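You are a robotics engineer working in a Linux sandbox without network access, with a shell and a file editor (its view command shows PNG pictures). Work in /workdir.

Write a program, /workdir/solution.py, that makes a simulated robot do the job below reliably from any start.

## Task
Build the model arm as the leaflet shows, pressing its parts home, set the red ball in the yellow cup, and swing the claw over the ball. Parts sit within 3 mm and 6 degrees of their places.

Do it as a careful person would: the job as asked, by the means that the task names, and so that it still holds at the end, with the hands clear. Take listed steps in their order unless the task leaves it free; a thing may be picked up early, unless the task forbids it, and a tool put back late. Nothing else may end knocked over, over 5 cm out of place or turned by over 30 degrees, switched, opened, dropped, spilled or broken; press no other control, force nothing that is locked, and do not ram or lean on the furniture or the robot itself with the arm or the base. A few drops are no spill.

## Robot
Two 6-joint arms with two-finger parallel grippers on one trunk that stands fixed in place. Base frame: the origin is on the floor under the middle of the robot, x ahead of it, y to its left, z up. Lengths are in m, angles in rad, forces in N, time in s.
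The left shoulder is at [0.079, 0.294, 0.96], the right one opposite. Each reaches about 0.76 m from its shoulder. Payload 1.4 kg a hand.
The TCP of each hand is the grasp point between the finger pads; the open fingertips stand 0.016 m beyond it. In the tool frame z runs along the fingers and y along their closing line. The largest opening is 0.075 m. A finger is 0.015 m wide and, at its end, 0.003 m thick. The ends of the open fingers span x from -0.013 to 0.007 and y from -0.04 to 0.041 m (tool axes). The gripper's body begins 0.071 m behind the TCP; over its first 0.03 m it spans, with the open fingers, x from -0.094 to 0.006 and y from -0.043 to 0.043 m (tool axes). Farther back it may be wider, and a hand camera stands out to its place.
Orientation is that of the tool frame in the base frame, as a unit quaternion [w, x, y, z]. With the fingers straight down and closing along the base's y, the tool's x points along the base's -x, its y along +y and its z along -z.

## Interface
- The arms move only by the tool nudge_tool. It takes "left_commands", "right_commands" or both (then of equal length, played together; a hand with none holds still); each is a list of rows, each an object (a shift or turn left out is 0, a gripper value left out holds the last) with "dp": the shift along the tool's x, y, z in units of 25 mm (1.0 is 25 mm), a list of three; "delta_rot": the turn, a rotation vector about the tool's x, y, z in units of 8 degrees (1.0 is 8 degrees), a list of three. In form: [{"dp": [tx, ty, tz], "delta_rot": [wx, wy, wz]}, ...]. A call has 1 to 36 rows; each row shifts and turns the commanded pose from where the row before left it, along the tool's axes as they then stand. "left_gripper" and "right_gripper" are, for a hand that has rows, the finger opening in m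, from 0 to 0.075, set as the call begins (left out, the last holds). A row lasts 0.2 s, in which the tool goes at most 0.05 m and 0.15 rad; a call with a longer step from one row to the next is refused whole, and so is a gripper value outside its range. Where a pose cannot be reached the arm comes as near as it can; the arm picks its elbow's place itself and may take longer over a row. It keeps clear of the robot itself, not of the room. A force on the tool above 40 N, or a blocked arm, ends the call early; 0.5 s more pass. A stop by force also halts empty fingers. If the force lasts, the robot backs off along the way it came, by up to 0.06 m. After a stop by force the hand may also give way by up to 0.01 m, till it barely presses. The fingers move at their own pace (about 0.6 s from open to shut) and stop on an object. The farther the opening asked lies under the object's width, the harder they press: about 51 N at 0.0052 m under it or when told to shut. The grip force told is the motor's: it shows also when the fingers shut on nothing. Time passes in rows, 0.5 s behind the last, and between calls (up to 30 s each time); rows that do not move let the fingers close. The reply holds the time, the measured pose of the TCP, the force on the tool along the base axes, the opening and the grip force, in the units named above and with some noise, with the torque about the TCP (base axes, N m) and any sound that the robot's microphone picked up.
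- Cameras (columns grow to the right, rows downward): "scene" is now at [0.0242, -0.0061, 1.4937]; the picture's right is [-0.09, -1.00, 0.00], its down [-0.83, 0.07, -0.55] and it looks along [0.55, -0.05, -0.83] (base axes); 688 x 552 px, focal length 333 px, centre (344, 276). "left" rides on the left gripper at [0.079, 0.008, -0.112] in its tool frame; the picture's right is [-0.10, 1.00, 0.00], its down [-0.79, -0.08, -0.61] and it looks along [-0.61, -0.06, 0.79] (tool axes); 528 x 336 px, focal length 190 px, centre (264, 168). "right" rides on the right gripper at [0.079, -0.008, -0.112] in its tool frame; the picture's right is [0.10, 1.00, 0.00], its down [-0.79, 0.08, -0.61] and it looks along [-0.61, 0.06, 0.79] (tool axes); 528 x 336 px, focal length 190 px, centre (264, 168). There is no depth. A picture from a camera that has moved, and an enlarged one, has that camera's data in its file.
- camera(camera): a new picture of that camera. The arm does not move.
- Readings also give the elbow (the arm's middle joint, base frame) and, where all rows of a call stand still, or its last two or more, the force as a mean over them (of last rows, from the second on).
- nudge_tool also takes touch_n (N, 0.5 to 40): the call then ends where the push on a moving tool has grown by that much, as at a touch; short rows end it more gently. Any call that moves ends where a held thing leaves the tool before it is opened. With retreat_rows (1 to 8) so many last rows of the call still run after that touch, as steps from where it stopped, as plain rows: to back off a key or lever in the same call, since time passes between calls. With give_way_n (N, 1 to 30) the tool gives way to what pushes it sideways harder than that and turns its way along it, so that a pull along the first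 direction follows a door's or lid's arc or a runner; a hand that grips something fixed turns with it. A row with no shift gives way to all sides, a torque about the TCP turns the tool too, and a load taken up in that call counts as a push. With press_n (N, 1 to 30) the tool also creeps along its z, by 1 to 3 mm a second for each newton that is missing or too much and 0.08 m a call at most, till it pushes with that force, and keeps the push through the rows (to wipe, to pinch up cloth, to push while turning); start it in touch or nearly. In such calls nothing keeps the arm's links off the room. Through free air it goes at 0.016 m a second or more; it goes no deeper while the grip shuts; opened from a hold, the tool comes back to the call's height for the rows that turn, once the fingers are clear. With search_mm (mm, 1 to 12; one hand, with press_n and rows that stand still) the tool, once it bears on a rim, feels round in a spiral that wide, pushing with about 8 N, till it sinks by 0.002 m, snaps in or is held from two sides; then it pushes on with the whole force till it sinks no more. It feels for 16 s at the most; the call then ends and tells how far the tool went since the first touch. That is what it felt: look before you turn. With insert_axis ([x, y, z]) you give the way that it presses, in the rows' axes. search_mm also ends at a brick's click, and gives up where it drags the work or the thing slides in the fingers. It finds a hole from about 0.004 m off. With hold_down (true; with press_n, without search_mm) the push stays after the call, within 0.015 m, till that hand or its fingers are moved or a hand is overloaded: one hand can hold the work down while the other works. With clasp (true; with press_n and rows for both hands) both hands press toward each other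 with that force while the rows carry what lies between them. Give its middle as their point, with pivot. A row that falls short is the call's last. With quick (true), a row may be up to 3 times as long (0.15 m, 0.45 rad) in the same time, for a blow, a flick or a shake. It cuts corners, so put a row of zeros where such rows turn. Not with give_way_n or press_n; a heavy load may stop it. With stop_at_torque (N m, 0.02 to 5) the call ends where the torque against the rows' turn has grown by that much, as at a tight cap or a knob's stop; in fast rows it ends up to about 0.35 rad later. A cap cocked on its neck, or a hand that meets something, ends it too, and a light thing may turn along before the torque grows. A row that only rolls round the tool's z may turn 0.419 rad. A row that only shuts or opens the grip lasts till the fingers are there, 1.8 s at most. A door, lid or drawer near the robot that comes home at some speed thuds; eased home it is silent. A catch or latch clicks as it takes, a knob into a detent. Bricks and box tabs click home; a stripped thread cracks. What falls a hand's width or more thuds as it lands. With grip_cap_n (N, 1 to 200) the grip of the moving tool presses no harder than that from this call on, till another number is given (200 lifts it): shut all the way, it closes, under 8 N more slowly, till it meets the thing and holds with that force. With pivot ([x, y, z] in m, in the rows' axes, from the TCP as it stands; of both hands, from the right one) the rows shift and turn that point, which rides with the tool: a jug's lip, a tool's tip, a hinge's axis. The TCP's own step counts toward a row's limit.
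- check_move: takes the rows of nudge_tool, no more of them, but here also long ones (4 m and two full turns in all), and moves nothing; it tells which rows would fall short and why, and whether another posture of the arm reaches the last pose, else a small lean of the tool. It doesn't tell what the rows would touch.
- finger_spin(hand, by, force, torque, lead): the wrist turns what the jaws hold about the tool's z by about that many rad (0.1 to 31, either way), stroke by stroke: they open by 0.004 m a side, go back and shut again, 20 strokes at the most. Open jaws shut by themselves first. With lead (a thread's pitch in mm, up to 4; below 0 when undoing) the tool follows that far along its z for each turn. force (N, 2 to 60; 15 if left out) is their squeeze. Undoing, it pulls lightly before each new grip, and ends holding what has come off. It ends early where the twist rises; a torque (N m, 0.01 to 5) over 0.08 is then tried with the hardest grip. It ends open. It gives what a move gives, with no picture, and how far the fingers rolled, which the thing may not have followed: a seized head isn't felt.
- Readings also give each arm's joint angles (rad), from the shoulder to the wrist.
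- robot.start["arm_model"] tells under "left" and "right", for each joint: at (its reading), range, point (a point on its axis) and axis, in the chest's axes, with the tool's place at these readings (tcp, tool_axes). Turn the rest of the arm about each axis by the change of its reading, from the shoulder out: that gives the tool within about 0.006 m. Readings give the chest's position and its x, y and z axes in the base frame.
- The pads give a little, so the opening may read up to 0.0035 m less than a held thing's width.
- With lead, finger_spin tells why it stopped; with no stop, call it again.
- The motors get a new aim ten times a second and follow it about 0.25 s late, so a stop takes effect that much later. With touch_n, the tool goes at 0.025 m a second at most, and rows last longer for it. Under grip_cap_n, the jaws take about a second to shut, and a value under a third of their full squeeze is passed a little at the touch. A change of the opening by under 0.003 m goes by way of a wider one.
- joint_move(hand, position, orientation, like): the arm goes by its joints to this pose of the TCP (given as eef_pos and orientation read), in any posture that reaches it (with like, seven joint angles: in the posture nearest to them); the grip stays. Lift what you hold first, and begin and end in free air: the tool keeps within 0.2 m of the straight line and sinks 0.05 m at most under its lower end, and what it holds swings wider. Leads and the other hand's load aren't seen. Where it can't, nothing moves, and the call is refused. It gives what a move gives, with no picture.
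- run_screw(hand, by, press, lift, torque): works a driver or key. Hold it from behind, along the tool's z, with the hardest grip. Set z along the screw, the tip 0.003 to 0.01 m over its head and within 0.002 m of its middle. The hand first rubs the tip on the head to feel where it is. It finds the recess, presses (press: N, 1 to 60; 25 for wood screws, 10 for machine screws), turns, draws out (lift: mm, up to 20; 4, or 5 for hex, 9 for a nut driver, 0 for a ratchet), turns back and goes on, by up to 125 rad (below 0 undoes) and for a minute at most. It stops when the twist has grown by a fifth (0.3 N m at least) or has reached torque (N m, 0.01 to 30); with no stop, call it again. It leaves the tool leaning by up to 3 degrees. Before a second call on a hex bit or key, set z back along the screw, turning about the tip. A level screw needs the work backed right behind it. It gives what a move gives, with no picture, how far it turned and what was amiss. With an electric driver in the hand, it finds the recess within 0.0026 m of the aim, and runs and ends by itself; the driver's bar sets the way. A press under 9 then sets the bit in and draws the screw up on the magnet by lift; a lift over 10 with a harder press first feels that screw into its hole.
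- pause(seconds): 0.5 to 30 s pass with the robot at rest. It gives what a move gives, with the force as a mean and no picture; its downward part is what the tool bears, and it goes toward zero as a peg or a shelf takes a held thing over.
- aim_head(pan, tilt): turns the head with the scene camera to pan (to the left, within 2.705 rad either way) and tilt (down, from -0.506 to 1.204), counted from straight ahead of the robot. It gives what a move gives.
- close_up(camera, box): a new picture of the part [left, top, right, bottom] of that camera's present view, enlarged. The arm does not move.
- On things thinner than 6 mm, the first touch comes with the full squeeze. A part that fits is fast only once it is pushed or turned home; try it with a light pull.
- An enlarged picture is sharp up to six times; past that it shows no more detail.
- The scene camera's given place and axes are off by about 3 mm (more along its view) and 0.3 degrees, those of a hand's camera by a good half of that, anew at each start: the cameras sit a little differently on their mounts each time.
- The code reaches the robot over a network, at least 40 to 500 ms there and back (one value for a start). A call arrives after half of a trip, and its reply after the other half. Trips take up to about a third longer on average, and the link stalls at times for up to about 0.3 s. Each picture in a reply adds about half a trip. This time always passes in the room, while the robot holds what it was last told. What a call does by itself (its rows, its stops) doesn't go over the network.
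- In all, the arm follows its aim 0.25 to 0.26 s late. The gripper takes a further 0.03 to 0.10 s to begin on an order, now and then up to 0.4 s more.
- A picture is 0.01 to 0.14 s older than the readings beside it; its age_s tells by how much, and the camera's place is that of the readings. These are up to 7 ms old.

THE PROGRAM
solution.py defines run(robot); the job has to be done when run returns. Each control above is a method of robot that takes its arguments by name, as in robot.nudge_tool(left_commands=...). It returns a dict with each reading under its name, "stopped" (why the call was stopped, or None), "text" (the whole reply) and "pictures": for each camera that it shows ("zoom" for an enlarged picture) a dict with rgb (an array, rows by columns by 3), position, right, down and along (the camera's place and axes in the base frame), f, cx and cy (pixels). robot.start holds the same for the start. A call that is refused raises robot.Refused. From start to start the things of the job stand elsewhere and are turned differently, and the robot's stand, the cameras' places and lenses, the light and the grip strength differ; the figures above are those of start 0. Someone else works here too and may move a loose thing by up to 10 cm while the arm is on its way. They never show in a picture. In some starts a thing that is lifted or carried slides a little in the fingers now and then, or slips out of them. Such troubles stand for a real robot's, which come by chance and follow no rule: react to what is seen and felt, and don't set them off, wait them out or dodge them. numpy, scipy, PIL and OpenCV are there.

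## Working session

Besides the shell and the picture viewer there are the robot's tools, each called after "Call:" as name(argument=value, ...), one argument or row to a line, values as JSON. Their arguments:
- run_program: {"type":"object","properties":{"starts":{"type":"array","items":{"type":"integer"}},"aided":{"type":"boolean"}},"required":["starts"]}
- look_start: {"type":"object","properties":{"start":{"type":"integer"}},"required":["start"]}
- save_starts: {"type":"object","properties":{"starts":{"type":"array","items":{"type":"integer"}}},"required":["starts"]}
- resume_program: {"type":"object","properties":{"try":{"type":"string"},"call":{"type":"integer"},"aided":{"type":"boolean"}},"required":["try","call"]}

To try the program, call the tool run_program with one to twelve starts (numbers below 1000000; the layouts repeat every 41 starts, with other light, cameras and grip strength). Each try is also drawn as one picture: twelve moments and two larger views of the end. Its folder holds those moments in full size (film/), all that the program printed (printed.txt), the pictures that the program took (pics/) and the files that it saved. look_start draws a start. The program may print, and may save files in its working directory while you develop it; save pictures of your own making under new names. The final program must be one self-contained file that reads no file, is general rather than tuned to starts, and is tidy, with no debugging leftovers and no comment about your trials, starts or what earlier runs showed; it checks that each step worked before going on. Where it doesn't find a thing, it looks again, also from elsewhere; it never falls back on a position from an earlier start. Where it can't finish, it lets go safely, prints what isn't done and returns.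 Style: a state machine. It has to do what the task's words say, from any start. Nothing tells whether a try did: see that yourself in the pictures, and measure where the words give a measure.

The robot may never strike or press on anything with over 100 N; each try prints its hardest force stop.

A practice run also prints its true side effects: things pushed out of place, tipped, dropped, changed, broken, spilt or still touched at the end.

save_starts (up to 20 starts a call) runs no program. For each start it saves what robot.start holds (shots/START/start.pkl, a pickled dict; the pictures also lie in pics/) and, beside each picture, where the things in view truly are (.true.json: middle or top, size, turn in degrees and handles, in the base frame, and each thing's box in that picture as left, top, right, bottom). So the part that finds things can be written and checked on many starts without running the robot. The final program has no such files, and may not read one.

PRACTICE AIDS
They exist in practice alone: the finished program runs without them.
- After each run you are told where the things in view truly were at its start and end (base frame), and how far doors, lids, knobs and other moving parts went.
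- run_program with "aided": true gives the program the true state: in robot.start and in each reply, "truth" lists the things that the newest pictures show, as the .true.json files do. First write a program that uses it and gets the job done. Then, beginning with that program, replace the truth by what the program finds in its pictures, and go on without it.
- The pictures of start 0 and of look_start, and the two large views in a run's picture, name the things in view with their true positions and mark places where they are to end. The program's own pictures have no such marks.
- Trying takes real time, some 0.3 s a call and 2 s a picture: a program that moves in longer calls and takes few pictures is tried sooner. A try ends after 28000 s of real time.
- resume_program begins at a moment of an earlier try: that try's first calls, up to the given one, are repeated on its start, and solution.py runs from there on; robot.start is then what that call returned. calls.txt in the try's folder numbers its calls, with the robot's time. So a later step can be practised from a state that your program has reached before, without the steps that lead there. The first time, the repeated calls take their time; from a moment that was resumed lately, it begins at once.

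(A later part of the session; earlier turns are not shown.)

```bash
cd /workdir && cat src/b_shapes.py src/d_vision.py
```

```text
# ---------------------------------------------------------------------------------------------
# Shapes: convex solids with sampled edges, and flat marks on their faces
# ---------------------------------------------------------------------------------------------

COLOURS = {
    "white": (215, 210, 200), "grey": (90, 88, 85), "slate": (75, 79, 83), "black": (28, 27, 27),
    "silver": (140, 140, 140), "steel": (180, 185, 178), "orange": (215, 95, 30),
    "blue": (35, 55, 125), "green": (35, 115, 50), "yellow": (205, 150, 25), "red": (200, 30, 30),
    "beige": (190, 172, 135), "screen": (145, 165, 125), "dot": (45, 45, 45), "amber": (140, 95, 12),
}
DESK_COLOUR = (178, 162, 135)
SIDE_VIEW = np.array([EX, EZ, -EY]).T


def ring(x, y, radius, corners=24):
    """Polygon that stands for a circle."""
    angles = np.arange(corners) * 2 * np.pi / corners
    radius = radius * 2 / (1 + np.cos(np.pi / corners))
    return np.c_[x + radius * np.cos(angles), y + radius * np.sin(angles)]


def rectangle(x0, x1, y0, y1):
    return np.array([(x0, y0), (x1, y0), (x1, y1), (x0, y1)], float)


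def skin_of(solid):
    """Points along the edges of a solid, each with the radius that it stands for."""
    corners = solid["corners"]
    touches = corners @ solid["normals"].T > solid["offsets"] - solid["fillet"] - 1e-6
    if len(corners) > 16:
        points = corners[::3] if solid["radius"] > 12 * MM else corners[::6]
    else:
        points, step = [corners], np.clip(solid["radius"] / 5, 4 * MM, 12 * MM)
        for i, j in zip(*np.nonzero(np.triu(touches.astype(int) @ touches.T >= 2, 1))):
            points.append(np.linspace(corners[i], corners[j], int(norm(corners[i] - corners[j]) / step) + 2)[1:-1])
        points = np.concatenate(points)
    return np.c_[points, np.full(len(points), solid["fillet"])]


class Shape:
    """A rigid thing. It is described in mm and kept in m."""

    def __init__(self, spacing=2.0):
        self.spacing = spacing
        self.solids = []
        self.rows = []
        self.ball = 0.0

    def edge(self, start, end, normals, fillet, kind, colour):
        count = int(norm(end - start) / self.spacing + 1.137)
        for share in (np.arange(count) + 0.5) / count:
            self.rows.append(np.r_[(start + share * (end - start)) * MM, unit(end - start), normals[0],
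                                   normals[1], fillet * MM, kind, len(self.solids), COLOURS[colour]])

    def solid(self, corners, normals, fillet, colour):
        corners = np.asarray(corners) * MM
        middle = (corners.min(0) + corners.max(0)) / 2
        self.solids.append({
            "normals": normals, "offsets": (corners @ normals.T).max(0) + fillet * MM,
            "middle": middle, "radius": np.linalg.norm(corners - middle, axis=1).max() + fillet * MM,
            "corners": corners, "fillet": fillet * MM, "colour": COLOURS[colour]})

    def hull(self, corners, colour):
        """A solid that hides and blocks, but whose edges are not looked for."""
        normals = np.unique(ConvexHull(corners).equations[:, :3].round(5), axis=0)
        self.solid(corners, normals, 0.0, colour)

    def prism(self, polygon, low, high, colour, fillet=0.0, axes=np.eye(3), seams=()):
        """A counter-clockwise convex polygon drawn out along the third of the axes.

        The sides named in seams join another solid, and have no edges of their own.
        """
        polygon = np.asarray(polygon, float)
        sides = unit(np.roll(polygon, -1, 0) - polygon)[:, ::-1] * (1, -1)
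        before = np.roll(sides, 1, 0)
        polygon = polygon - fillet * (sides + before) / (1 + (sides * before).sum(1))[:, None]
        foot, top = (np.c_[polygon, np.full(len(polygon), z)] @ axes.T
                     for z in (low + fillet, high - fillet))
        sides, up = sides @ axes[:, :2].T, axes[:, 2]
        for i in range(len(polygon)):
            j = (i + 1) % len(polygon)
            if i not in seams:
                self.edge(foot[i], foot[j], (sides[i], -up), fillet, SHARP, colour)
                self.edge(top[i], top[j], (sides[i], up), fillet, SHARP, colour)
            if i not in seams and (i - 1) % len(polygon) not in seams:
                kind = SMOOTH if sides[i] @ sides[i - 1] > 0.85 else SHARP
                self.edge(foot[i], top[i], (sides[i - 1], sides[i]), fillet, kind, colour)
        normals = np.r_[sides, [up, -up]]
        if fillet >= 1:
            normals = np.r_[normals, unit(np.r_[sides + up, sides - up, sides + np.roll(sides, 1, 0)])]
        self.solid(np.r_[foot, top], normals, fillet, colour)

    def box(self, x0, x1, y0, y1, z0, z1, colour, fillet=0.0):
        self.prism(rectangle(x0, x1, y0, y1), z0, z1, colour, fillet)

    def peg(self, x, y, z, height=10.0, radius=2.5):
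        self.prism(ring(x, y, radius, 12), z - 1.5, z + height, "black", 1.5)

    def mark(self, polygon, level, colour, axes=np.eye(3), side=1):
        """A flat mark on a face that looks along (or, with side -1, against) the third axis."""
        corners = np.c_[polygon, np.full(len(polygon), side * level)] @ axes.T
        corners = corners[::side]
        for start, end in zip(corners, np.roll(corners, -1, 0)):
            self.edge(start, end, (side * axes[:, 2],) * 2, 0.0, MARK, colour)

    def side_marks(self, places, level, radius=2.5, colour="black"):
        for (x, z), side in itertools.product(places, (1, -1)):
            self.mark(ring(x, z, radius, 10), level, colour, SIDE_VIEW, side)

    def done(self):
        self.edges = np.array(self.rows).reshape(-1, 18)
        corners = np.concatenate([solid["corners"] for solid in self.solids])
        self.middle = (corners.min(0) + corners.max(0)) / 2
        self.radius = max(norm(s["middle"] - self.middle) + s["radius"] for s in self.solids)
        for solid in self.solids:
            solid["skin"] = skin_of(solid)
        self.skin = np.concatenate([solid["skin"] for solid in self.solids])
        return self

    def resting(self, up):
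        """The pose with the given direction up, on the plane z = 0 and with the middle over the origin."""
        up = unit(np.array(up, float))
        turn = rot(unit(np.cross(up + 1e-9 * EX, EZ)) * np.arccos(up[2]))
        return pose(-turn @ self.middle * (1, 1, 0) - EZ * (self.skin[:, :3] @ up - self.skin[:, 3]).min(), turn)

    def cast(self, origin, rays):
        """Distance to the first hit of each unit ray from origin, and the solid that it hits."""
        depth, which = np.full(len(rays), np.inf), np.full(len(rays), -1)
        for index, solid in enumerate(self.solids):
            towards = solid["middle"] - origin
            near = np.flatnonzero(towards @ towards - (rays @ towards) ** 2 < solid["radius"] ** 2)
            if not len(near):
                continue
            slope = rays[near] @ solid["normals"].T
            reach = (solid["offsets"] - solid["normals"] @ origin) / np.where(slope == 0, 1e-12, slope)
            enter = np.where(slope < 0, reach, 0).max(1)
            hit = (enter < np.where(slope >= 0, reach, np.inf).min(1)) & (enter < depth[near])
            depth[near[hit]], which[near[hit]] = enter[hit], index
        return depth, which

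    def distance(self, points):
        """Lower bound of the distance from each point to the shape, below zero inside."""
        return np.min([(points @ s["normals"].T - s["offsets"]).max(1) for s in self.solids], axis=0)

    def contour(self, eye):
        """The edge samples that can show from eye: rows of the table, points and outward normals."""
        table = self.edges
        if self.ball:
            sight = unit(eye - self.middle)
            across = unit(np.cross(sight, (0.3, 0.5, 0.1)))
            circle = ring(0, 0, 1, 60) @ np.array([across, np.cross(sight, across)])
            sine = self.ball / norm(eye - self.middle)
            out = unit(circle) * np.sqrt(1 - sine ** 2) + sight * sine
            table = np.zeros((60, 18))
            table[:, 12:14], table[:, 15:] = (self.ball, SMOOTH), self.solids[0]["colour"]
            return table, self.middle + self.ball * out, out, np.ones(60, bool)
        sight = unit(eye - table[:, :3])
        first, second = (table[:, 6:9] * sight).sum(1), (table[:, 9:12] * sight).sum(1)
        rim = (first > 0) != (second > 0)
        keep = rim | ((np.minimum(first, second) > 0.12) & (table[:, 13] != SMOOTH))
        keep &= 1 - (table[:, 3:6] * sight).sum(1) ** 2 > (0.6 * (np.arange(len(keep)) * 0.618 % 1)) ** 2
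        table, sight, rim = table[keep], sight[keep], rim[keep]
        mean = unit(table[:, 6:9] + table[:, 9:12])
        out = unit(np.cross(table[:, 3:6], sight))
        out *= np.where(rim & ((out * mean).sum(1) < 0), -1, 1)[:, None]
        return table, table[:, :3] + table[:, 12:13] * np.where(rim[:, None], out, mean), out, rim


SHARP, SMOOTH, MARK = 0, 1, 2


class Body:
    """A shape at a pose."""

    def __init__(self, name, shape, T=None):
        self.name, self.shape, self.T = name, shape, T

    @property
    def middle(self):
        return apply(self.T, self.shape.middle)

    def at(self, T):
        return Body(self.name, self.shape, T)




def skin(body):
    return apply(body.T, body.shape.skin[:, :3])
# ---------------------------------------------------------------------------------------------
# Vision: matching the edges of shapes with the edges in a picture
# ---------------------------------------------------------------------------------------------

class View:
    """A picture with its camera; T is the camera's pose."""

    def __init__(self, picture):
        self.rgb = np.asarray(picture["rgb"], np.uint8)
        axes = np.array([picture["right"], picture["down"], picture["along"]], float).T
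        left, _, right = np.linalg.svd(axes)
        self.T = pose(picture["position"], left @ right)
        self.f = picture["f"]
        self.centre = np.array([picture["cx"], picture["cy"]]) - 0.5
        self.size = np.array(self.rgb.shape[1::-1])

    @property
    def eye(self):
        return self.T[:3, 3]

    def project(self, points):
        local = (points - self.eye) @ self.T[:3, :3]
        return self.centre + self.f * local[..., :2] / np.maximum(local[..., 2:], 1e-3)

    def rays(self, pixels):
        flat = (pixels - self.centre) / self.f
        return unit(np.concatenate([flat, np.ones_like(flat[..., :1])], -1)) @ self.T[:3, :3].T

    def on_plane(self, pixels, height):
        rays = self.rays(np.asarray(pixels, float))
        return self.eye + rays * (height - self.eye[2]) / np.minimum(rays[..., 2:], -1e-3)

    def inside(self, pixels, margin=0):
        return ((pixels >= margin) & (pixels <= self.size - 1 - margin)).all(-1)

    def sample(self, pixels):
        """Colours at a two-dimensional array of pixels."""
        return cv2.remap(self.rgb, pixels.astype(np.float32), None, cv2.INTER_LINEAR,
                         borderMode=cv2.BORDER_REPLICATE).astype(np.float32)

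    def cast(self, bodies, pixels):
        """Distance, colour and index of the body that each pixel should show."""
        rays = self.rays(pixels)
        depth, owner = np.full(len(rays), np.inf), np.full(len(rays), -1)
        colour = np.tile(np.array(DESK_COLOUR, float), (len(rays), 1))
        for index, body in enumerate(bodies):
            towards = body.middle - self.eye
            near = np.flatnonzero(towards @ towards - (rays @ towards) ** 2 < body.shape.radius ** 2)
            if len(near):
                reach, which = body.shape.cast(apply(inverse(body.T), self.eye), rays[near] @ body.T[:3, :3])
                hit = reach < depth[near]
                depth[near[hit]], owner[near[hit]] = reach[hit], index
                colour[near[hit]] = np.array([s["colour"] for s in body.shape.solids])[which[hit]]
        return depth, colour, owner


class Outline:
    """The visible edge samples of some bodies, with the change of colour expected across each."""

    def __init__(self, view, bodies, others=(), most=900, clip=True):
        parts = []
        for index, body in enumerate(bodies):
            table, points, out, rim = body.shape.contour(apply(inverse(body.T), view.eye))
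            parts.append(np.c_[apply(body.T, points), out @ body.T[:3, :3].T, rim, table[:, 12:],
                               np.full(len(rim), index), np.arange(len(rim))])
        rows = np.concatenate(parts)
        ahead = (rows[:, :3] - view.eye) @ view.T[:3, 2] > 0.03
        rows = rows[ahead & (view.inside(view.project(rows[:, :3]), 3) | (not clip))]
        if len(rows) > 2 * most:
            rows = rows[np.random.default_rng(0).permutation(len(rows))[:2 * most]]
        points, out, rim, mark = rows[:, :3], rows[:, 3:6], rows[:, 6] > 0, rows[:, 8] == MARK
        pixels = view.project(points)
        normals = unit(view.project(points + 1e-4 * out) - pixels)
        reach = np.linalg.norm(points - view.eye, axis=1)
        aside = np.clip(0.9 * MM * view.f / reach, 1.5, 4)[:, None] * normals
        depth, colour, owner = view.cast(list(bodies) + list(others), np.r_[pixels - aside, pixels + aside])
        depth, colour, owner = depth.reshape(2, -1), colour.reshape(2, -1, 3), owner.reshape(2, -1)
        slack = np.choose(rows[:, 8].astype(int), [3.5 * MM + 2 * rows[:, 7], 9 * MM + rows[:, 7], 6 * MM])
        seen = (depth[1] > reach - slack) & (rim | (depth[0] > reach - slack)) & (owner[0] == rows[:, 13])
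        seen &= mark | (colour[0] == rows[:, 10:13]).all(1)
        seen &= ~mark | ((owner[1] == rows[:, 13]) & (colour[0] == colour[1]).all(1)
                         & (np.abs(depth.mean(0) - reach) < 0.7 * MM))
        change = np.log(colour[1] + 20) - np.log(rows[:, 10:13] + 20)
        size = np.linalg.norm(change, axis=1)
        flush = (size == 0) & (np.abs(depth[1] - reach) < slack)
        seen &= ~(flush & (rim | (rows[:, 7] > 2 * MM)))
        self.points, self.out, self.pixels, self.normals = points[seen], out[seen], pixels[seen], normals[seen]
        self.body, self.row = rows[seen, 13].astype(int), rows[seen, 14].astype(int)
        shiny = (rows[:, 10:13] == COLOURS["steel"]).all(1) | (colour[1] == COLOURS["steel"]).all(1)
        self.signed = ((size > 0.62) & ~shiny)[seen]
        self.change = unit(change[seen])
        self.weight = np.where(mark, 1.0, np.where(flush, 0.3, np.where(size > 0.62, 0.7, 0.4)))[seen]

    def __len__(self):
        return len(self.points)

    def candidates(self, view, reach):
        """Offsets and strengths of the best three edges on a short line across each sample."""
        steps = np.arange(-reach - 2, reach + 3)
        line = self.pixels[:, None] + steps[None, :, None] * self.normals[:, None]
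        along = self.normals[:, None, ::-1] * (1, -1)
        profile = (view.sample(line - along) + view.sample(line) + view.sample(line + along)) / 3
        slope = profile[:, 2:] - profile[:, :-2]
        slope[:, 1:-1] = 0.25 * slope[:, :-2] + 0.5 * slope[:, 1:-1] + 0.25 * slope[:, 2:]
        score = np.where(self.signed[:, None], np.einsum("ijk,ik->ij", slope, self.change),
                         np.linalg.norm(slope, axis=2))
        before, here, after = score[:, :-2], score[:, 1:-1], score[:, 2:]
        contrast = here / (profile[:, 2:-2].mean(2) + 30)
        strength = np.where((here >= before) & (here > after), np.clip((contrast - 0.04) / 0.16, 0, 1), 0)
        offset = steps[2:-2] + np.clip((after - before) / (4 * here - 2 * before - 2 * after + 1e-6), -1, 1)
        best = np.argsort(-strength * np.abs(contrast), axis=1)[:, :3]
        return np.take_along_axis(offset, best, 1), np.take_along_axis(strength, best, 1)

    def jacobian(self, view, centre):
        """Pixels that each sample moves along its normal for a twist about centre."""
        local = (self.points - view.eye) @ view.T[:3, :3]
        pull = np.c_[self.normals, -(self.normals * local[:, :2]).sum(1) / local[:, 2]]
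        pull = (pull * view.f / local[:, 2:]) @ view.T[:3, :3].T
        return np.c_[pull, np.cross(self.points - centre, pull)]


def spread(shift, turn, axes=np.eye(3)):
    """Information matrix of a pose known to shift (mm) and turn (degrees) along the given axes."""
    sigma = np.r_[np.broadcast_to(shift, 3) * MM, np.broadcast_to(turn, 3) * DEG]
    both = np.kron(np.eye(2), axes)
    return both @ np.diag(sigma ** -2.0) @ both.T


class Fit:
    """The motion that lays bodies onto their pictures, and how well they then match."""

    EDGE_NOISE = 2.0

    def __init__(self, views, bodies, others, centre, prior, reaches=(8, 4, 3), start=np.zeros(6)):
        self.step, self.centre = np.array(start, float), centre
        self.match, self.count, self.information = 0.0, 0, prior
        self.matches = np.zeros(len(bodies))
        for reach in reaches:
            moved = [body.at(self.motion @ body.T) for body in bodies]
            lines = []
            for view in views:
                outline = Outline(view, moved, others)
                if len(outline):
                    lines.append((outline.jacobian(view, centre + self.step[:3]), outline.weight,
                                  outline.body, *outline.candidates(view, reach)))
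            if not lines:
                self.match = 0.0
                return
            self.solve(prior, reach, *map(np.concatenate, zip(*lines)))

    def solve(self, prior, reach, jacobian, weight, body, offsets, strengths):
        change = np.zeros(6)
        for width in np.geomspace(max(reach / 2, 0.8), max(reach / 5, 0.8), 6):
            errors = offsets - (jacobian @ change)[:, None]
            belief = strengths * np.exp(-0.5 * (errors / width) ** 2)
            belief *= (weight / (belief.sum(1) + 0.2) / self.EDGE_NOISE ** 2)[:, None]
            self.information = prior + (jacobian.T * belief.sum(1)) @ jacobian
            change = change + np.linalg.solve(
                self.information, jacobian.T @ (belief * errors).sum(1) - prior @ (self.step + change))
        self.step = np.r_[self.step[:3] + change[:3], rotvec(rot(change[3:]) @ rot(self.step[3:]))]
        found = weight * (strengths * (np.abs(offsets - (jacobian @ change)[:, None]) < 1.3)).max(1)
        self.match, self.count = found.sum() / weight.sum(), len(weight)
        self.counts = np.bincount(body, weight, len(self.matches))
        self.matches = np.bincount(body, found, len(self.matches)) / (self.counts + 1e-9)

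    @property
    def motion(self):
        return twist(self.step, self.centre)


class EdgeMaps:
    """A reduced picture as maps of edge strength, one for each direction and sign."""

    BORDER = 70

    def __init__(self, view, shrink):
        self.shrink = shrink
        small = cv2.GaussianBlur(view.rgb, (0, 0), 0.5 * shrink)[::shrink, ::shrink].astype(np.float32)
        level = cv2.blur(small.mean(2), (3, 3))[..., None] + 30
        across, down = (cv2.Sobel(small, cv2.CV_32F, *order) / (4 * level) for order in ((1, 0), (0, 1)))
        aa, ad, dd = (np.einsum("ijk,ijk->ij", *pair) for pair in ((across, across), (across, down), (down, down)))
        strength = np.clip((np.sqrt(aa + dd) - 0.04) / 0.2, 0, 1)
        across, down = across.sum(2), down.sum(2)
        self.edges = np.zeros((24, *aa.shape), np.uint8)
        for index in range(8):
            cos, sin = float(np.cos(index * np.pi / 8)), float(np.sin(index * np.pi / 8))
            share = ((cos * cos * aa + 2 * cos * sin * ad + sin * sin * dd) / (aa + dd + 1e-9)) ** 2
            response, brighter = 40 * strength * share * share, across * cos + down * sin > 0
            self.edges[index::8] = response * brighter, response * ~brighter, response
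        self.pooled = {}

    def windows(self, pool, radius):
        """The maps in cells of pool steps, less what clutter gives by chance, as square windows."""
        if pool not in self.pooled:
            maps = np.array([cv2.blur(cv2.dilate(edges, np.ones((pool + 1,) * 2)), (pool + 1,) * 2,
                                      anchor=(pool // 2,) * 2)[::pool, ::pool] for edges in self.edges], np.int8)
            clutter = cv2.blur(maps[16:].mean(0), (5, 5))
            maps[:16] -= (0.6 * clutter).astype(np.int8)
            maps[16:] -= clutter.astype(np.int8)
            self.pooled[pool] = np.pad(maps, ((0, 0), (self.BORDER,) * 2, (self.BORDER,) * 2))
        return np.lib.stride_tricks.sliding_window_view(self.pooled[pool], (2 * radius + 1,) * 2, (1, 2))

    def scores(self, windows, pool, pixels, normals, polarity):
        """Mean edge strength under the samples, for each shift within a window."""
        angle = np.rint(np.arctan2(normals[:, 1], normals[:, 0]) * 8 / np.pi).astype(int)
        channel = np.where(polarity == 0, 16 + angle % 8, (angle + 8 * (polarity < 0)) % 16)
        cells = np.rint(pixels / (self.shrink * pool)).astype(int) + self.BORDER - windows.shape[-1] // 2
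        ok = ((cells >= 0) & (cells < windows.shape[2:0:-1])).all(1)
        return windows[channel[ok], cells[ok, 1], cells[ok, 0]].sum(0, dtype=np.int16) / np.float32(40 * len(pixels))


def polarity_of(outline):
    brighter = outline.change.sum(1)
    return np.where(outline.signed & (np.abs(brighter) > 1), np.sign(brighter), 0)


def search_turn(view, bodies, others, angle):
    """The turn about the eye, of up to angle, under which the bodies best meet the picture."""
    outline = Outline(view, bodies, others, most=400)
    if len(outline) < 10:
        return np.zeros(3)
    shrink = max(2, int(angle * view.f / 16))
    radius = int(angle * view.f / shrink) + 1
    maps = EdgeMaps(view, shrink)
    windows = maps.windows(1, radius)
    sight = unit(unit(outline.points - view.eye).mean(0))
    cells = np.arange(-radius, radius + 1) / radius
    bias = 1 - 0.1 * (cells[:, None] ** 2 + cells ** 2)
    best = (-1.0, None, None)
    for roll in np.linspace(-angle, angle, 2 * int(angle / (2 * DEG)) + 1):
        pixels = view.project(apply(twist(np.r_[0, 0, 0, sight * roll], view.eye), outline.points))
        scores = maps.scores(windows, 1, pixels, outline.normals, polarity_of(outline)) * bias
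        row, column = np.unravel_index(scores.argmax(), scores.shape)
        if scores.max() > best[0]:
            best = (scores.max(), roll, np.array([column - radius, row - radius]) * shrink)
    moved = view.rays(view.project(view.eye + sight) + best[2])
    return np.cross(sight, moved) + sight * best[1]




def log_colour(rgb):
    return np.log(np.asarray(rgb) + 20.0)


def colours(view, body, others, count=24):
    """Expected and seen colours over the part of a body that shows, and the share of it that does."""
    corners = view.project(skin(body))
    margin = body.shape.skin[:, 3].max() * view.f / norm(body.middle - view.eye) + 1
    pixels = np.stack(np.meshgrid(*np.linspace(corners.min(0) - margin, corners.max(0) + margin, count).T), -1)
    pixels = pixels.reshape(-1, 2)
    depth, expected, owner = view.cast([body], pixels)
    shows = (owner == 0) & view.inside(pixels)
    whole = max(shows.sum(), 1)
    if shows.any():
        shows[shows] = view.cast(others, pixels[shows])[0] > depth[shows] - 1 * MM
    seen = view.sample(pixels[:, None])[:, 0]
    return log_colour(expected[shows]), log_colour(seen[shows]), shows.sum() / whole


def likeness(view, body, others, gain):
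    """How well the colours in a picture are those of a body, from 0 to 1."""
    expected, seen, share = colours(view, body, others)
    if share < 0.35:
        return 0.0
    error = seen - expected - gain
    light, shine = error.mean(1), 0.65 if body.name == "weight" else 0.4
    agree = np.exp(-0.5 * (light / shine) ** 2 - 0.5 * ((error - light[:, None]) ** 2).sum(1) / 0.25 ** 2)
    _, group, counts = np.unique(expected.sum(1), return_inverse=True, return_counts=True)
    return np.average(agree, weights=counts[group] ** -0.5) * min(share / 0.75, 1)


def hub_evidence(view, body, others):
    """How strongly the hub of a motor shows in its own colour, where the body has it."""
    expected, seen, _ = colours(view, body, others, 90)
    expected, seen = (c - c.mean(1, keepdims=True) for c in (expected, seen))
    hub = np.linalg.norm(expected, axis=1) > 0.2
    if hub.sum() < 3 or hub.all():
        return 0.0
    tint = seen[hub] - np.median(seen[~hub], axis=0)
    along = (tint * unit(expected[hub])).sum(1)
    return np.clip(2.2 * along - 1.6 * np.linalg.norm(tint, axis=1), 0, 0.3).sum() / np.sqrt(hub.sum())
```

```bash
cd /workdir && cat src/e_kinematics.py src/f_arm.py src/g_world.py
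```

```text
# ---------------------------------------------------------------------------------------------
# Kinematics of one arm: turn, shoulder, elbow, wrist pitch, wrist yaw, roll
# ---------------------------------------------------------------------------------------------

class Chain:
    """The six moving joints of an arm, taken from the robot's own description and moved by shift."""

    def __init__(self, start, hand):
        model = start["arm_model"][hand]
        chest = EZ * start["chest position"][2]
        axes, points, limits, T = [], [], [], np.eye(4)
        for axis, point, angle, limit in zip(model["axis"], model["point"], model["at"], model["range"]):
            if any(axis):
                axis, point = unit(np.array(axis)), chest + point
                axes.append(np.round(T[:3, :3] @ axis))
                points.append(apply(T, point))
                limits.append(limit)
                T = T @ twist(np.r_[0, 0, 0, -angle * axis], point)
        self.axes, self.points, self.limits = np.array(axes), np.array(points), np.array(limits)
        self.home = pose(apply(T, chest + model["tcp"]), np.round(T[:3, :3] @ np.array(model["tool_axes"]).T))
        self.wrist = apply(inverse(self.home), (self.points[5, 0], *self.points[4, 1:]))
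        self.lengths = np.diff(self.points[1:5, 2])
        self.forearm = self.points[3] - self.points[2]
        self.shift = np.zeros(3)

    def frames(self, q):
        """The motion of each link away from where it is with all joints at zero."""
        frames = [pose(self.shift)]
        for axis, point, angle in zip(self.axes, self.points, q):
            turn = rot(axis * angle)
            frames.append(frames[-1] @ pose(point - turn @ point, turn))
        return frames

    def forward(self, q):
        return self.frames(q)[-1] @ self.home

    def spine(self, q):
        """Points along the forearm and the wrist."""
        frames = self.frames(q)
        elbow, pitch, yaw = (apply(frames[i], self.points[i]) for i in (2, 3, 4))
        return np.r_[np.linspace(elbow, pitch, 5), [yaw]]

    def jacobian(self, q, point=None):
        frames = self.frames(q)
        point = apply(frames[-1], self.home[:3, 3]) if point is None else point
        axes = np.array([T[:3, :3] @ axis for T, axis in zip(frames, self.axes)])
        pivots = np.array([apply(T, pivot) for T, pivot in zip(frames, self.points)])
        return np.r_[np.cross(axes, point - pivots).T, axes.T]

    def solve(self, T):
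        """Elbow-up joint angles for one or many poses, and the room (rad) left to the nearest limit."""
        along = T[..., :3, 2]
        wrist = T[..., :3, :3] @ self.wrist + T[..., :3, 3] - self.points[0] - self.shift
        heading = np.arctan2(wrist[..., 1], wrist[..., 0])
        cos, sin = np.cos(heading), np.sin(heading)
        outward, sideways = along[..., 0] * cos + along[..., 1] * sin, along[..., 1] * cos - along[..., 0] * sin
        pitch = np.arctan2(-outward, -along[..., 2]) + np.pi
        shoulder = self.points[1] - self.points[0]
        ahead = np.hypot(wrist[..., 0], wrist[..., 1]) - shoulder[0] - self.lengths[2] * np.sin(pitch)
        up = wrist[..., 2] - shoulder[2] - self.lengths[2] * np.cos(pitch)
        upper, lower = self.lengths[0], norm(self.forearm)
        stretch = (ahead ** 2 + up ** 2 - upper ** 2 - lower ** 2) / (2 * upper * lower)
        bend = np.arccos(np.clip(stretch, -1, 1))
        lift = np.arctan2(ahead, up) - np.arctan2(lower * np.sin(bend), upper + lower * np.cos(bend))
        elbow = bend - np.arctan2(self.forearm[0], self.forearm[2])
        hinge = np.stack([cos * np.cos(pitch), sin * np.cos(pitch), -np.sin(pitch)], -1)
        side = self.home[1, 2]
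        roll = np.arctan2(-(hinge * T[..., :3, 1]).sum(-1), (hinge * T[..., :3, 0]).sum(-1))
        q = np.stack([heading * self.axes[0, 2], lift, elbow, pitch - lift - elbow,
                      np.arccos(np.clip(side * sideways, -1, 1)), roll * side * self.axes[5, 1]], -1)
        room = np.minimum(q - self.limits[:, 0], self.limits[:, 1] - q).min(-1)
        room = np.minimum(room, np.minimum(bend - 0.3, np.sin(q[..., 4]) - 0.3))
        return q, np.where(stretch > 1, -stretch, room)


# ---------------------------------------------------------------------------------------------
# One arm: soft joints with friction, whose true angles differ from their readings
# ---------------------------------------------------------------------------------------------

SHOULDER = np.eye(6)[1]


class Trouble(Exception):
    """A step did not go as expected; the text says what was seen or felt."""


class Arm:
    """The error of the readings is tracked by a Kalman filter that pictures from the hand correct.

    Its state: a lasting and a passing error of each joint, and the shift of the whole arm.
    """

    CAMERA_PLACE = {"left": (0.079, 0.008, -0.1123), "right": (0.079, -0.008, -0.1123)}
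    STIFFNESS = np.array([80, 80, 80, 10, 10, 10.0])
    FRICTION = np.array([12.5, 27, 18, 22, 21, 18]) * 1e-3
    MOST_SAG = np.array([3, 50, 50, 50, 30, 20]) * 1e-3
    FLEX = np.array([0, 0.03, 0.035, 0.07, 0.11, 0.08])
    PLAY = np.array([0.0043, 0, 0, 0, 0, 0])
    JERKINESS = np.array([1.2, 1.5, 1.2, 0.8, 0.8, 0.4])
    LASTING_ERROR = np.array([0.8, 1.0, 1.0, 2.0, 2.0, 2.0]) * DEG
    PASSING_ERROR = np.array([0.25, 0.35, 0.45, 0.9, 0.9, 0.9]) * DEG
    JITTER = np.array([1.0, 1.0, 1.0, 2.5, 2.5, 2.5]) * 1e-3

    def __init__(self, robot, hand):
        self.robot, self.hand = robot, hand
        self.chain = Chain(robot.start, hand)
        self.error, self.sight = np.zeros(15), np.array(robot.start["pictures"]["scene"]["along"])
        self.forget()
        self.sag = np.array([0, -3, -3, 1, 0, -1]) * 1e-3
        self.band = self.FRICTION.copy()
        self.aim = self.read = self.chain.solve(self.told(robot.start))[0]
        self.take(robot.start)
        self.camera = View(robot.start["pictures"][hand])
        self.mount = pose(self.CAMERA_PLACE[hand], self.told(robot.start)[:3, :3].T @ self.camera.T[:3, :3])
        self.load, self.grip = None, None

    def forget(self):
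        """The head, by which things are placed, errs most along its line of sight."""
        self.doubt = np.diag(np.r_[self.LASTING_ERROR, self.PASSING_ERROR, [3.5 * MM] * 3] ** 2)
        self.doubt[12:, 12:] += np.outer(self.sight, self.sight) * (8 * MM) ** 2

    def told(self, reply):
        w, *axis = reply[self.hand + "_orientation"]
        return pose(reply[self.hand + "_eef_pos"], rot(unit(np.array(axis, float)) * 2 * np.arctan2(norm(axis), w)))

    def take(self, reply):
        """Note the pose that the motors tell. The passing error fades with the way gone."""
        self.reply, self.opening = reply, reply[self.hand + "_width"]
        self.motors = self.chain.solve(shifted(self.told(reply), self.chain.shift))[0]
        strain = self.aim - self.motors
        read = self.motors - self.FLEX * strain - self.PLAY * np.tanh(strain / 0.01)
        way = norm(read - self.read)
        keep = np.repeat([1.0, np.exp(-way), 1.0], [6, 6, 3])
        fresh = (1 - np.exp(-2 * way)) * self.PASSING_ERROR ** 2 + min(way / 0.02, 1) * self.JITTER ** 2
        self.error = keep * self.error
        self.doubt = keep[:, None] * self.doubt * keep + np.diag(np.r_[np.zeros(6), fresh, np.zeros(3)])
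        self.read = read

    @property
    def offset(self):
        return self.error[:6] + self.error[6:12]

    @property
    def q(self):
        return self.read + self.offset

    @property
    def T(self):
        return self.chain.forward(self.q)

    @property
    def held(self):
        return self.load.at(self.T @ self.grip)

    def bodies(self, q, opening):
        """The gripper and the forearm, as obstacles for the other arm."""
        return gripper(self.chain.forward(q), opening) + [Body("limb", LIMB, pose(at)) for at in self.chain.spine(q)]

    def sensitivity(self, point):
        return np.c_[np.tile(self.chain.jacobian(self.q, point), 2), np.eye(6, 3)]

    def scatter(self, point):
        """Covariance of the hand's pose, as a twist about point."""
        slope = self.sensitivity(point)
        return slope @ self.doubt @ slope.T + np.linalg.inv(spread(0.2, 0.05))

    def correct(self, seen, point, covariance):
        """Take in that the hand was seen at a pose, with that covariance about point."""
        scatter = self.scatter(point)
        gain = self.doubt @ self.sensitivity(point).T @ np.linalg.inv(scatter)
        self.doubt = self.doubt - gain @ (scatter - covariance) @ gain.T
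        for _ in range(2):
            move = seen @ inverse(self.T)
            self.error = self.error + gain @ np.r_[apply(move, point) - point, rotvec(move[:3, :3])]
            self.chain.shift = self.error[12:]

    def picture(self, box):
        view = View(self.robot.close_up(camera=self.hand, box=box.tolist())["pictures"]["zoom"])
        view.T = self.T @ self.mount
        return view

    def send(self, aims, opening=None, **options):
        """Play the poses of these joint aims, one row each."""
        rows, last = [], self.chain.forward(self.aim)
        for aim in aims:
            start, end = last, self.chain.forward(aim)
            step = gap(start, end)
            count = int(max(norm(step[:3]) / 0.045, norm(step[3:]) / 0.14)) + 1
            for share in np.arange(1, count + 1) / count:
                here = between(start, end, share)
                local = inverse(last) @ here
                rows.append({"dp": (local[:3, 3] / 0.025).tolist(),
                             "delta_rot": (rotvec(local[:3, :3]) / (8 * DEG)).tolist()})
                last = here
        if opening is not None:
            options[self.hand + "_gripper"] = float(np.clip(opening, 0, 0.075))
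        self.aim = aims[-1]
        for first in range(0, len(rows), 36):
            self.take(self.robot.nudge_tool(**{self.hand + "_commands": rows[first:first + 36]}, **options))
            if self.reply["stopped"]:
                self.aim = self.motors
                break
        return self.reply["stopped"]

    def play(self, aims, opening=None):
        """Aim the joints, as far as they can follow; it is trouble if the arm is stopped."""
        aims = np.clip(aims, self.chain.limits[:, 0] + 0.01, self.chain.limits[:, 1] - 0.01)
        aims[:, 2] = np.maximum(aims[:, 2], 0.42)
        stopped = self.send(aims, opening)
        if stopped:
            raise Trouble(f"the {self.hand} arm was stopped: {stopped}")

    def leads(self, path):
        """For true joint angles, the aims that lead each joint by its friction, and the last way of each."""
        last, side, aims = self.read, np.zeros(6), []
        for goal in np.array(path) - self.offset:
            side = np.where(np.abs(goal - last) < 1e-9, 0, np.clip(side + (goal - last) / 0.0005, -1, 1))
            aims.append(goal + self.sag + self.band * side)
            last = goal
        return aims, side

    def follow(self, path, opening=None):
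        """Go through true joint angles, come to rest without strain, and learn from how far each joint missed."""
        aims, side = self.leads(path)
        begin, goal = self.read, path[-1] - self.offset
        self.play(aims + aims[-1:] * min(len(aims), 2) + [goal + self.sag], opening)
        miss, asked = np.clip(goal - self.read, -0.02, 0.02), (goal - begin) * side
        stuck = (self.read - begin) * side < np.minimum(0.3 * asked, 0.001)
        change = (asked > 0.0012) * np.where(stuck, side * np.clip(asked, 0.002, 0.005), 0.5 * miss)
        self.sag = np.clip(self.sag + 0.6 * change, -self.MOST_SAG, self.MOST_SAG)
        self.band = np.clip(self.band + 0.4 * change * side, 0.5 * self.FRICTION, 1.8 * self.FRICTION)

    def line(self, goal, speed=0.012, start=None):
        """Joint angles along the straight line to a pose."""
        start = self.T if start is None else start
        step = gap(start, goal)
        count = int(max(norm(step[:3]) / speed, norm(step[3:]) / (6 * speed))) + 1
        path, room = self.chain.solve(np.array([between(start, goal, (i + 1) / count) for i in range(count)]))
        if room.min() < -0.08:
            raise Trouble(f"the {self.hand} arm cannot reach that far")
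        return path

    def go(self, goal, speed=0.012, opening=None):
        self.follow(self.line(goal, speed), opening)

    def miss(self, q, goal, local):
        """What is wanting at these joint angles: at a point that rides with the tool, and in turn."""
        T = self.chain.forward(q)
        return np.r_[apply(goal, local) - apply(T, local), gap(T, goal)[3:]]

    def least_move(self, q, goal, local, within, prices=JERKINESS):
        """The small move toward a pose that is worth making, given that each joint moves in jerks."""
        miss = self.miss(q, goal, local) / within
        slope = self.chain.jacobian(q, apply(goal, local)) / within[:, None]
        best = (np.inf, None)
        for used in itertools.product((0, 1), repeat=6):
            move = np.linalg.solve((slope * used).T @ (slope * used) + 100 * np.eye(6), (slope * used).T @ miss)
            cost = ((miss - slope @ move) ** 2).sum() + prices @ used
            best = (cost, move) if cost < best[0] else best
        return best[1]

    def trim(self, goal, within, tries=3):
        """Bring the tool to a pose by small moves."""
        for _ in range(tries):
            move = self.least_move(self.q, goal, np.zeros(3), within)
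            if not move.any():
                return
            self.follow([self.q + move])

    def dropped(self, q, local, height):
        """The joint angles at which the shoulder alone has brought a point of the tool to a height."""
        q = q.copy()
        for _ in range(2):
            point = apply(self.chain.forward(q), local)
            q[1] += (height - point[2]) / self.chain.jacobian(q, point)[2, 1]
        return q

    def line_up(self, goal, local, within, tries=6):
        """Hover so that the shoulder alone will lower the tool onto a pose. Tells how far the tool had to go."""
        height, begin = apply(goal, local)[2], apply(self.T, local)
        for _ in range(tries):
            landed = self.dropped(self.q, local, height)
            hover = landed + self.least_move(landed, goal, local, within, self.JERKINESS * (1 - SHOULDER))
            hover[1] = self.q[1]
            if not 2 * MM < apply(self.chain.forward(hover), local)[2] - height < 9 * MM:
                hover = self.dropped(hover, local, height + 5.5 * MM)
            if np.allclose(hover, self.q):
                break
            self.follow([hover])
        return norm(apply(self.T, local) - begin)

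    def bracing(self, point, force):
        """What the aims need on top, for a downward force on a point."""
        return self.chain.jacobian(self.q, point)[:3].T @ (-force * EZ) / self.STIFFNESS

    def lean(self, q, point, force):
        """Bear down toward q with the shoulder, while the other joints stay stuck where they are."""
        self.play([q - self.offset + self.sag + self.band * SHOULDER + self.bracing(point, force)] * 2)

    def press(self, goal, point, force):
        """Bear down toward a pose with all joints."""
        self.play([self.leads([self.chain.solve(goal)[0]])[0][0] + self.bracing(point, force)] * 2)

    def relax(self, opening=None, rows=1):
        """Aim at where the arm is, so that it bears on nothing."""
        self.play([self.read + self.sag] * rows, opening)

    def jump(self, q):
        """Go by the joints through free air, which also tells exactly what the arm is aiming at."""
        T = shifted(self.chain.forward(q), -self.chain.shift)
        turn = rotvec(T[:3, :3])
        orientation = np.r_[np.cos(norm(turn) / 2), unit(turn) * np.sin(norm(turn) / 2)]
        reply = self.robot.joint_move(hand=self.hand, position=T[:3, 3].tolist(), orientation=orientation.tolist())
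        self.aim = np.array(q, float)
        self.take(reply)
# ---------------------------------------------------------------------------------------------
# What is known of the desk
# ---------------------------------------------------------------------------------------------

class World:
    """The desk's height, the things that lie loose on it, and the model as far as it is built."""

    def __init__(self):
        self.floor, self.least_score = 0.74, 0.5
        self.loose, self.carried, self.clutter = [], [], []
        self.model, self.unseen, self.refuted = {}, [], []

    def missing(self):
        """The kinds of the things that are not accounted for, large ones first."""
        names = ["leaflet", "board"] + [step.kind for step in STEPS]
        for body in self.loose + self.carried + list(self.model.values())[2:]:
            names.remove(body.name)
        return sorted(names, key=list(KINDS).index)

    def bodies(self, without=None):
        return [body for body in self.loose + list(self.model.values()) if body is not without]

    def scene(self, without=None, extra=()):
        return Scene(self.bodies(without) + self.clutter + list(extra), self.floor)

    def tower(self):
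        """The turntable and all that turns with it."""
        names = ["turntable"]
        for step in STEPS:
            if step.parent in names and step.name in self.model:
                names.append(step.name)
        return [self.model[name] for name in names]

    def swing(self):
        """The angle from the cup to the claw, about the turntable's axis."""
        return yaw_of(inverse(self.model["base"].T) @ self.model["turntable"].T)

    def turn_tower(self, motion):
        for body in self.tower():
            body.T = motion @ body.T

    def move_model(self, motion):
        for body in self.model.values():
            body.T = motion @ body.T

    def seat(self, step):
        return self.model[step.parent].T @ step.seat

    def to_do(self):
        return [step for step in STEPS if step.name not in self.model]

    def imagined(self, steps=(), swing=None):
        """A copy of the world with more parts on the model, or with the claw swung elsewhere."""
        world = copy.copy(self)
        world.model = {name: body.at(body.T) for name, body in self.model.items()}
        for step in steps:
            world.model[step.name] = Body(step.kind, KINDS[step.kind].shape, world.seat(step))
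        if swing is not None:
            world.turn_tower(twist(np.r_[0, 0, 0, EZ * (swing - self.swing())], self.model["turntable"].T[:3, 3]))
        return world
```

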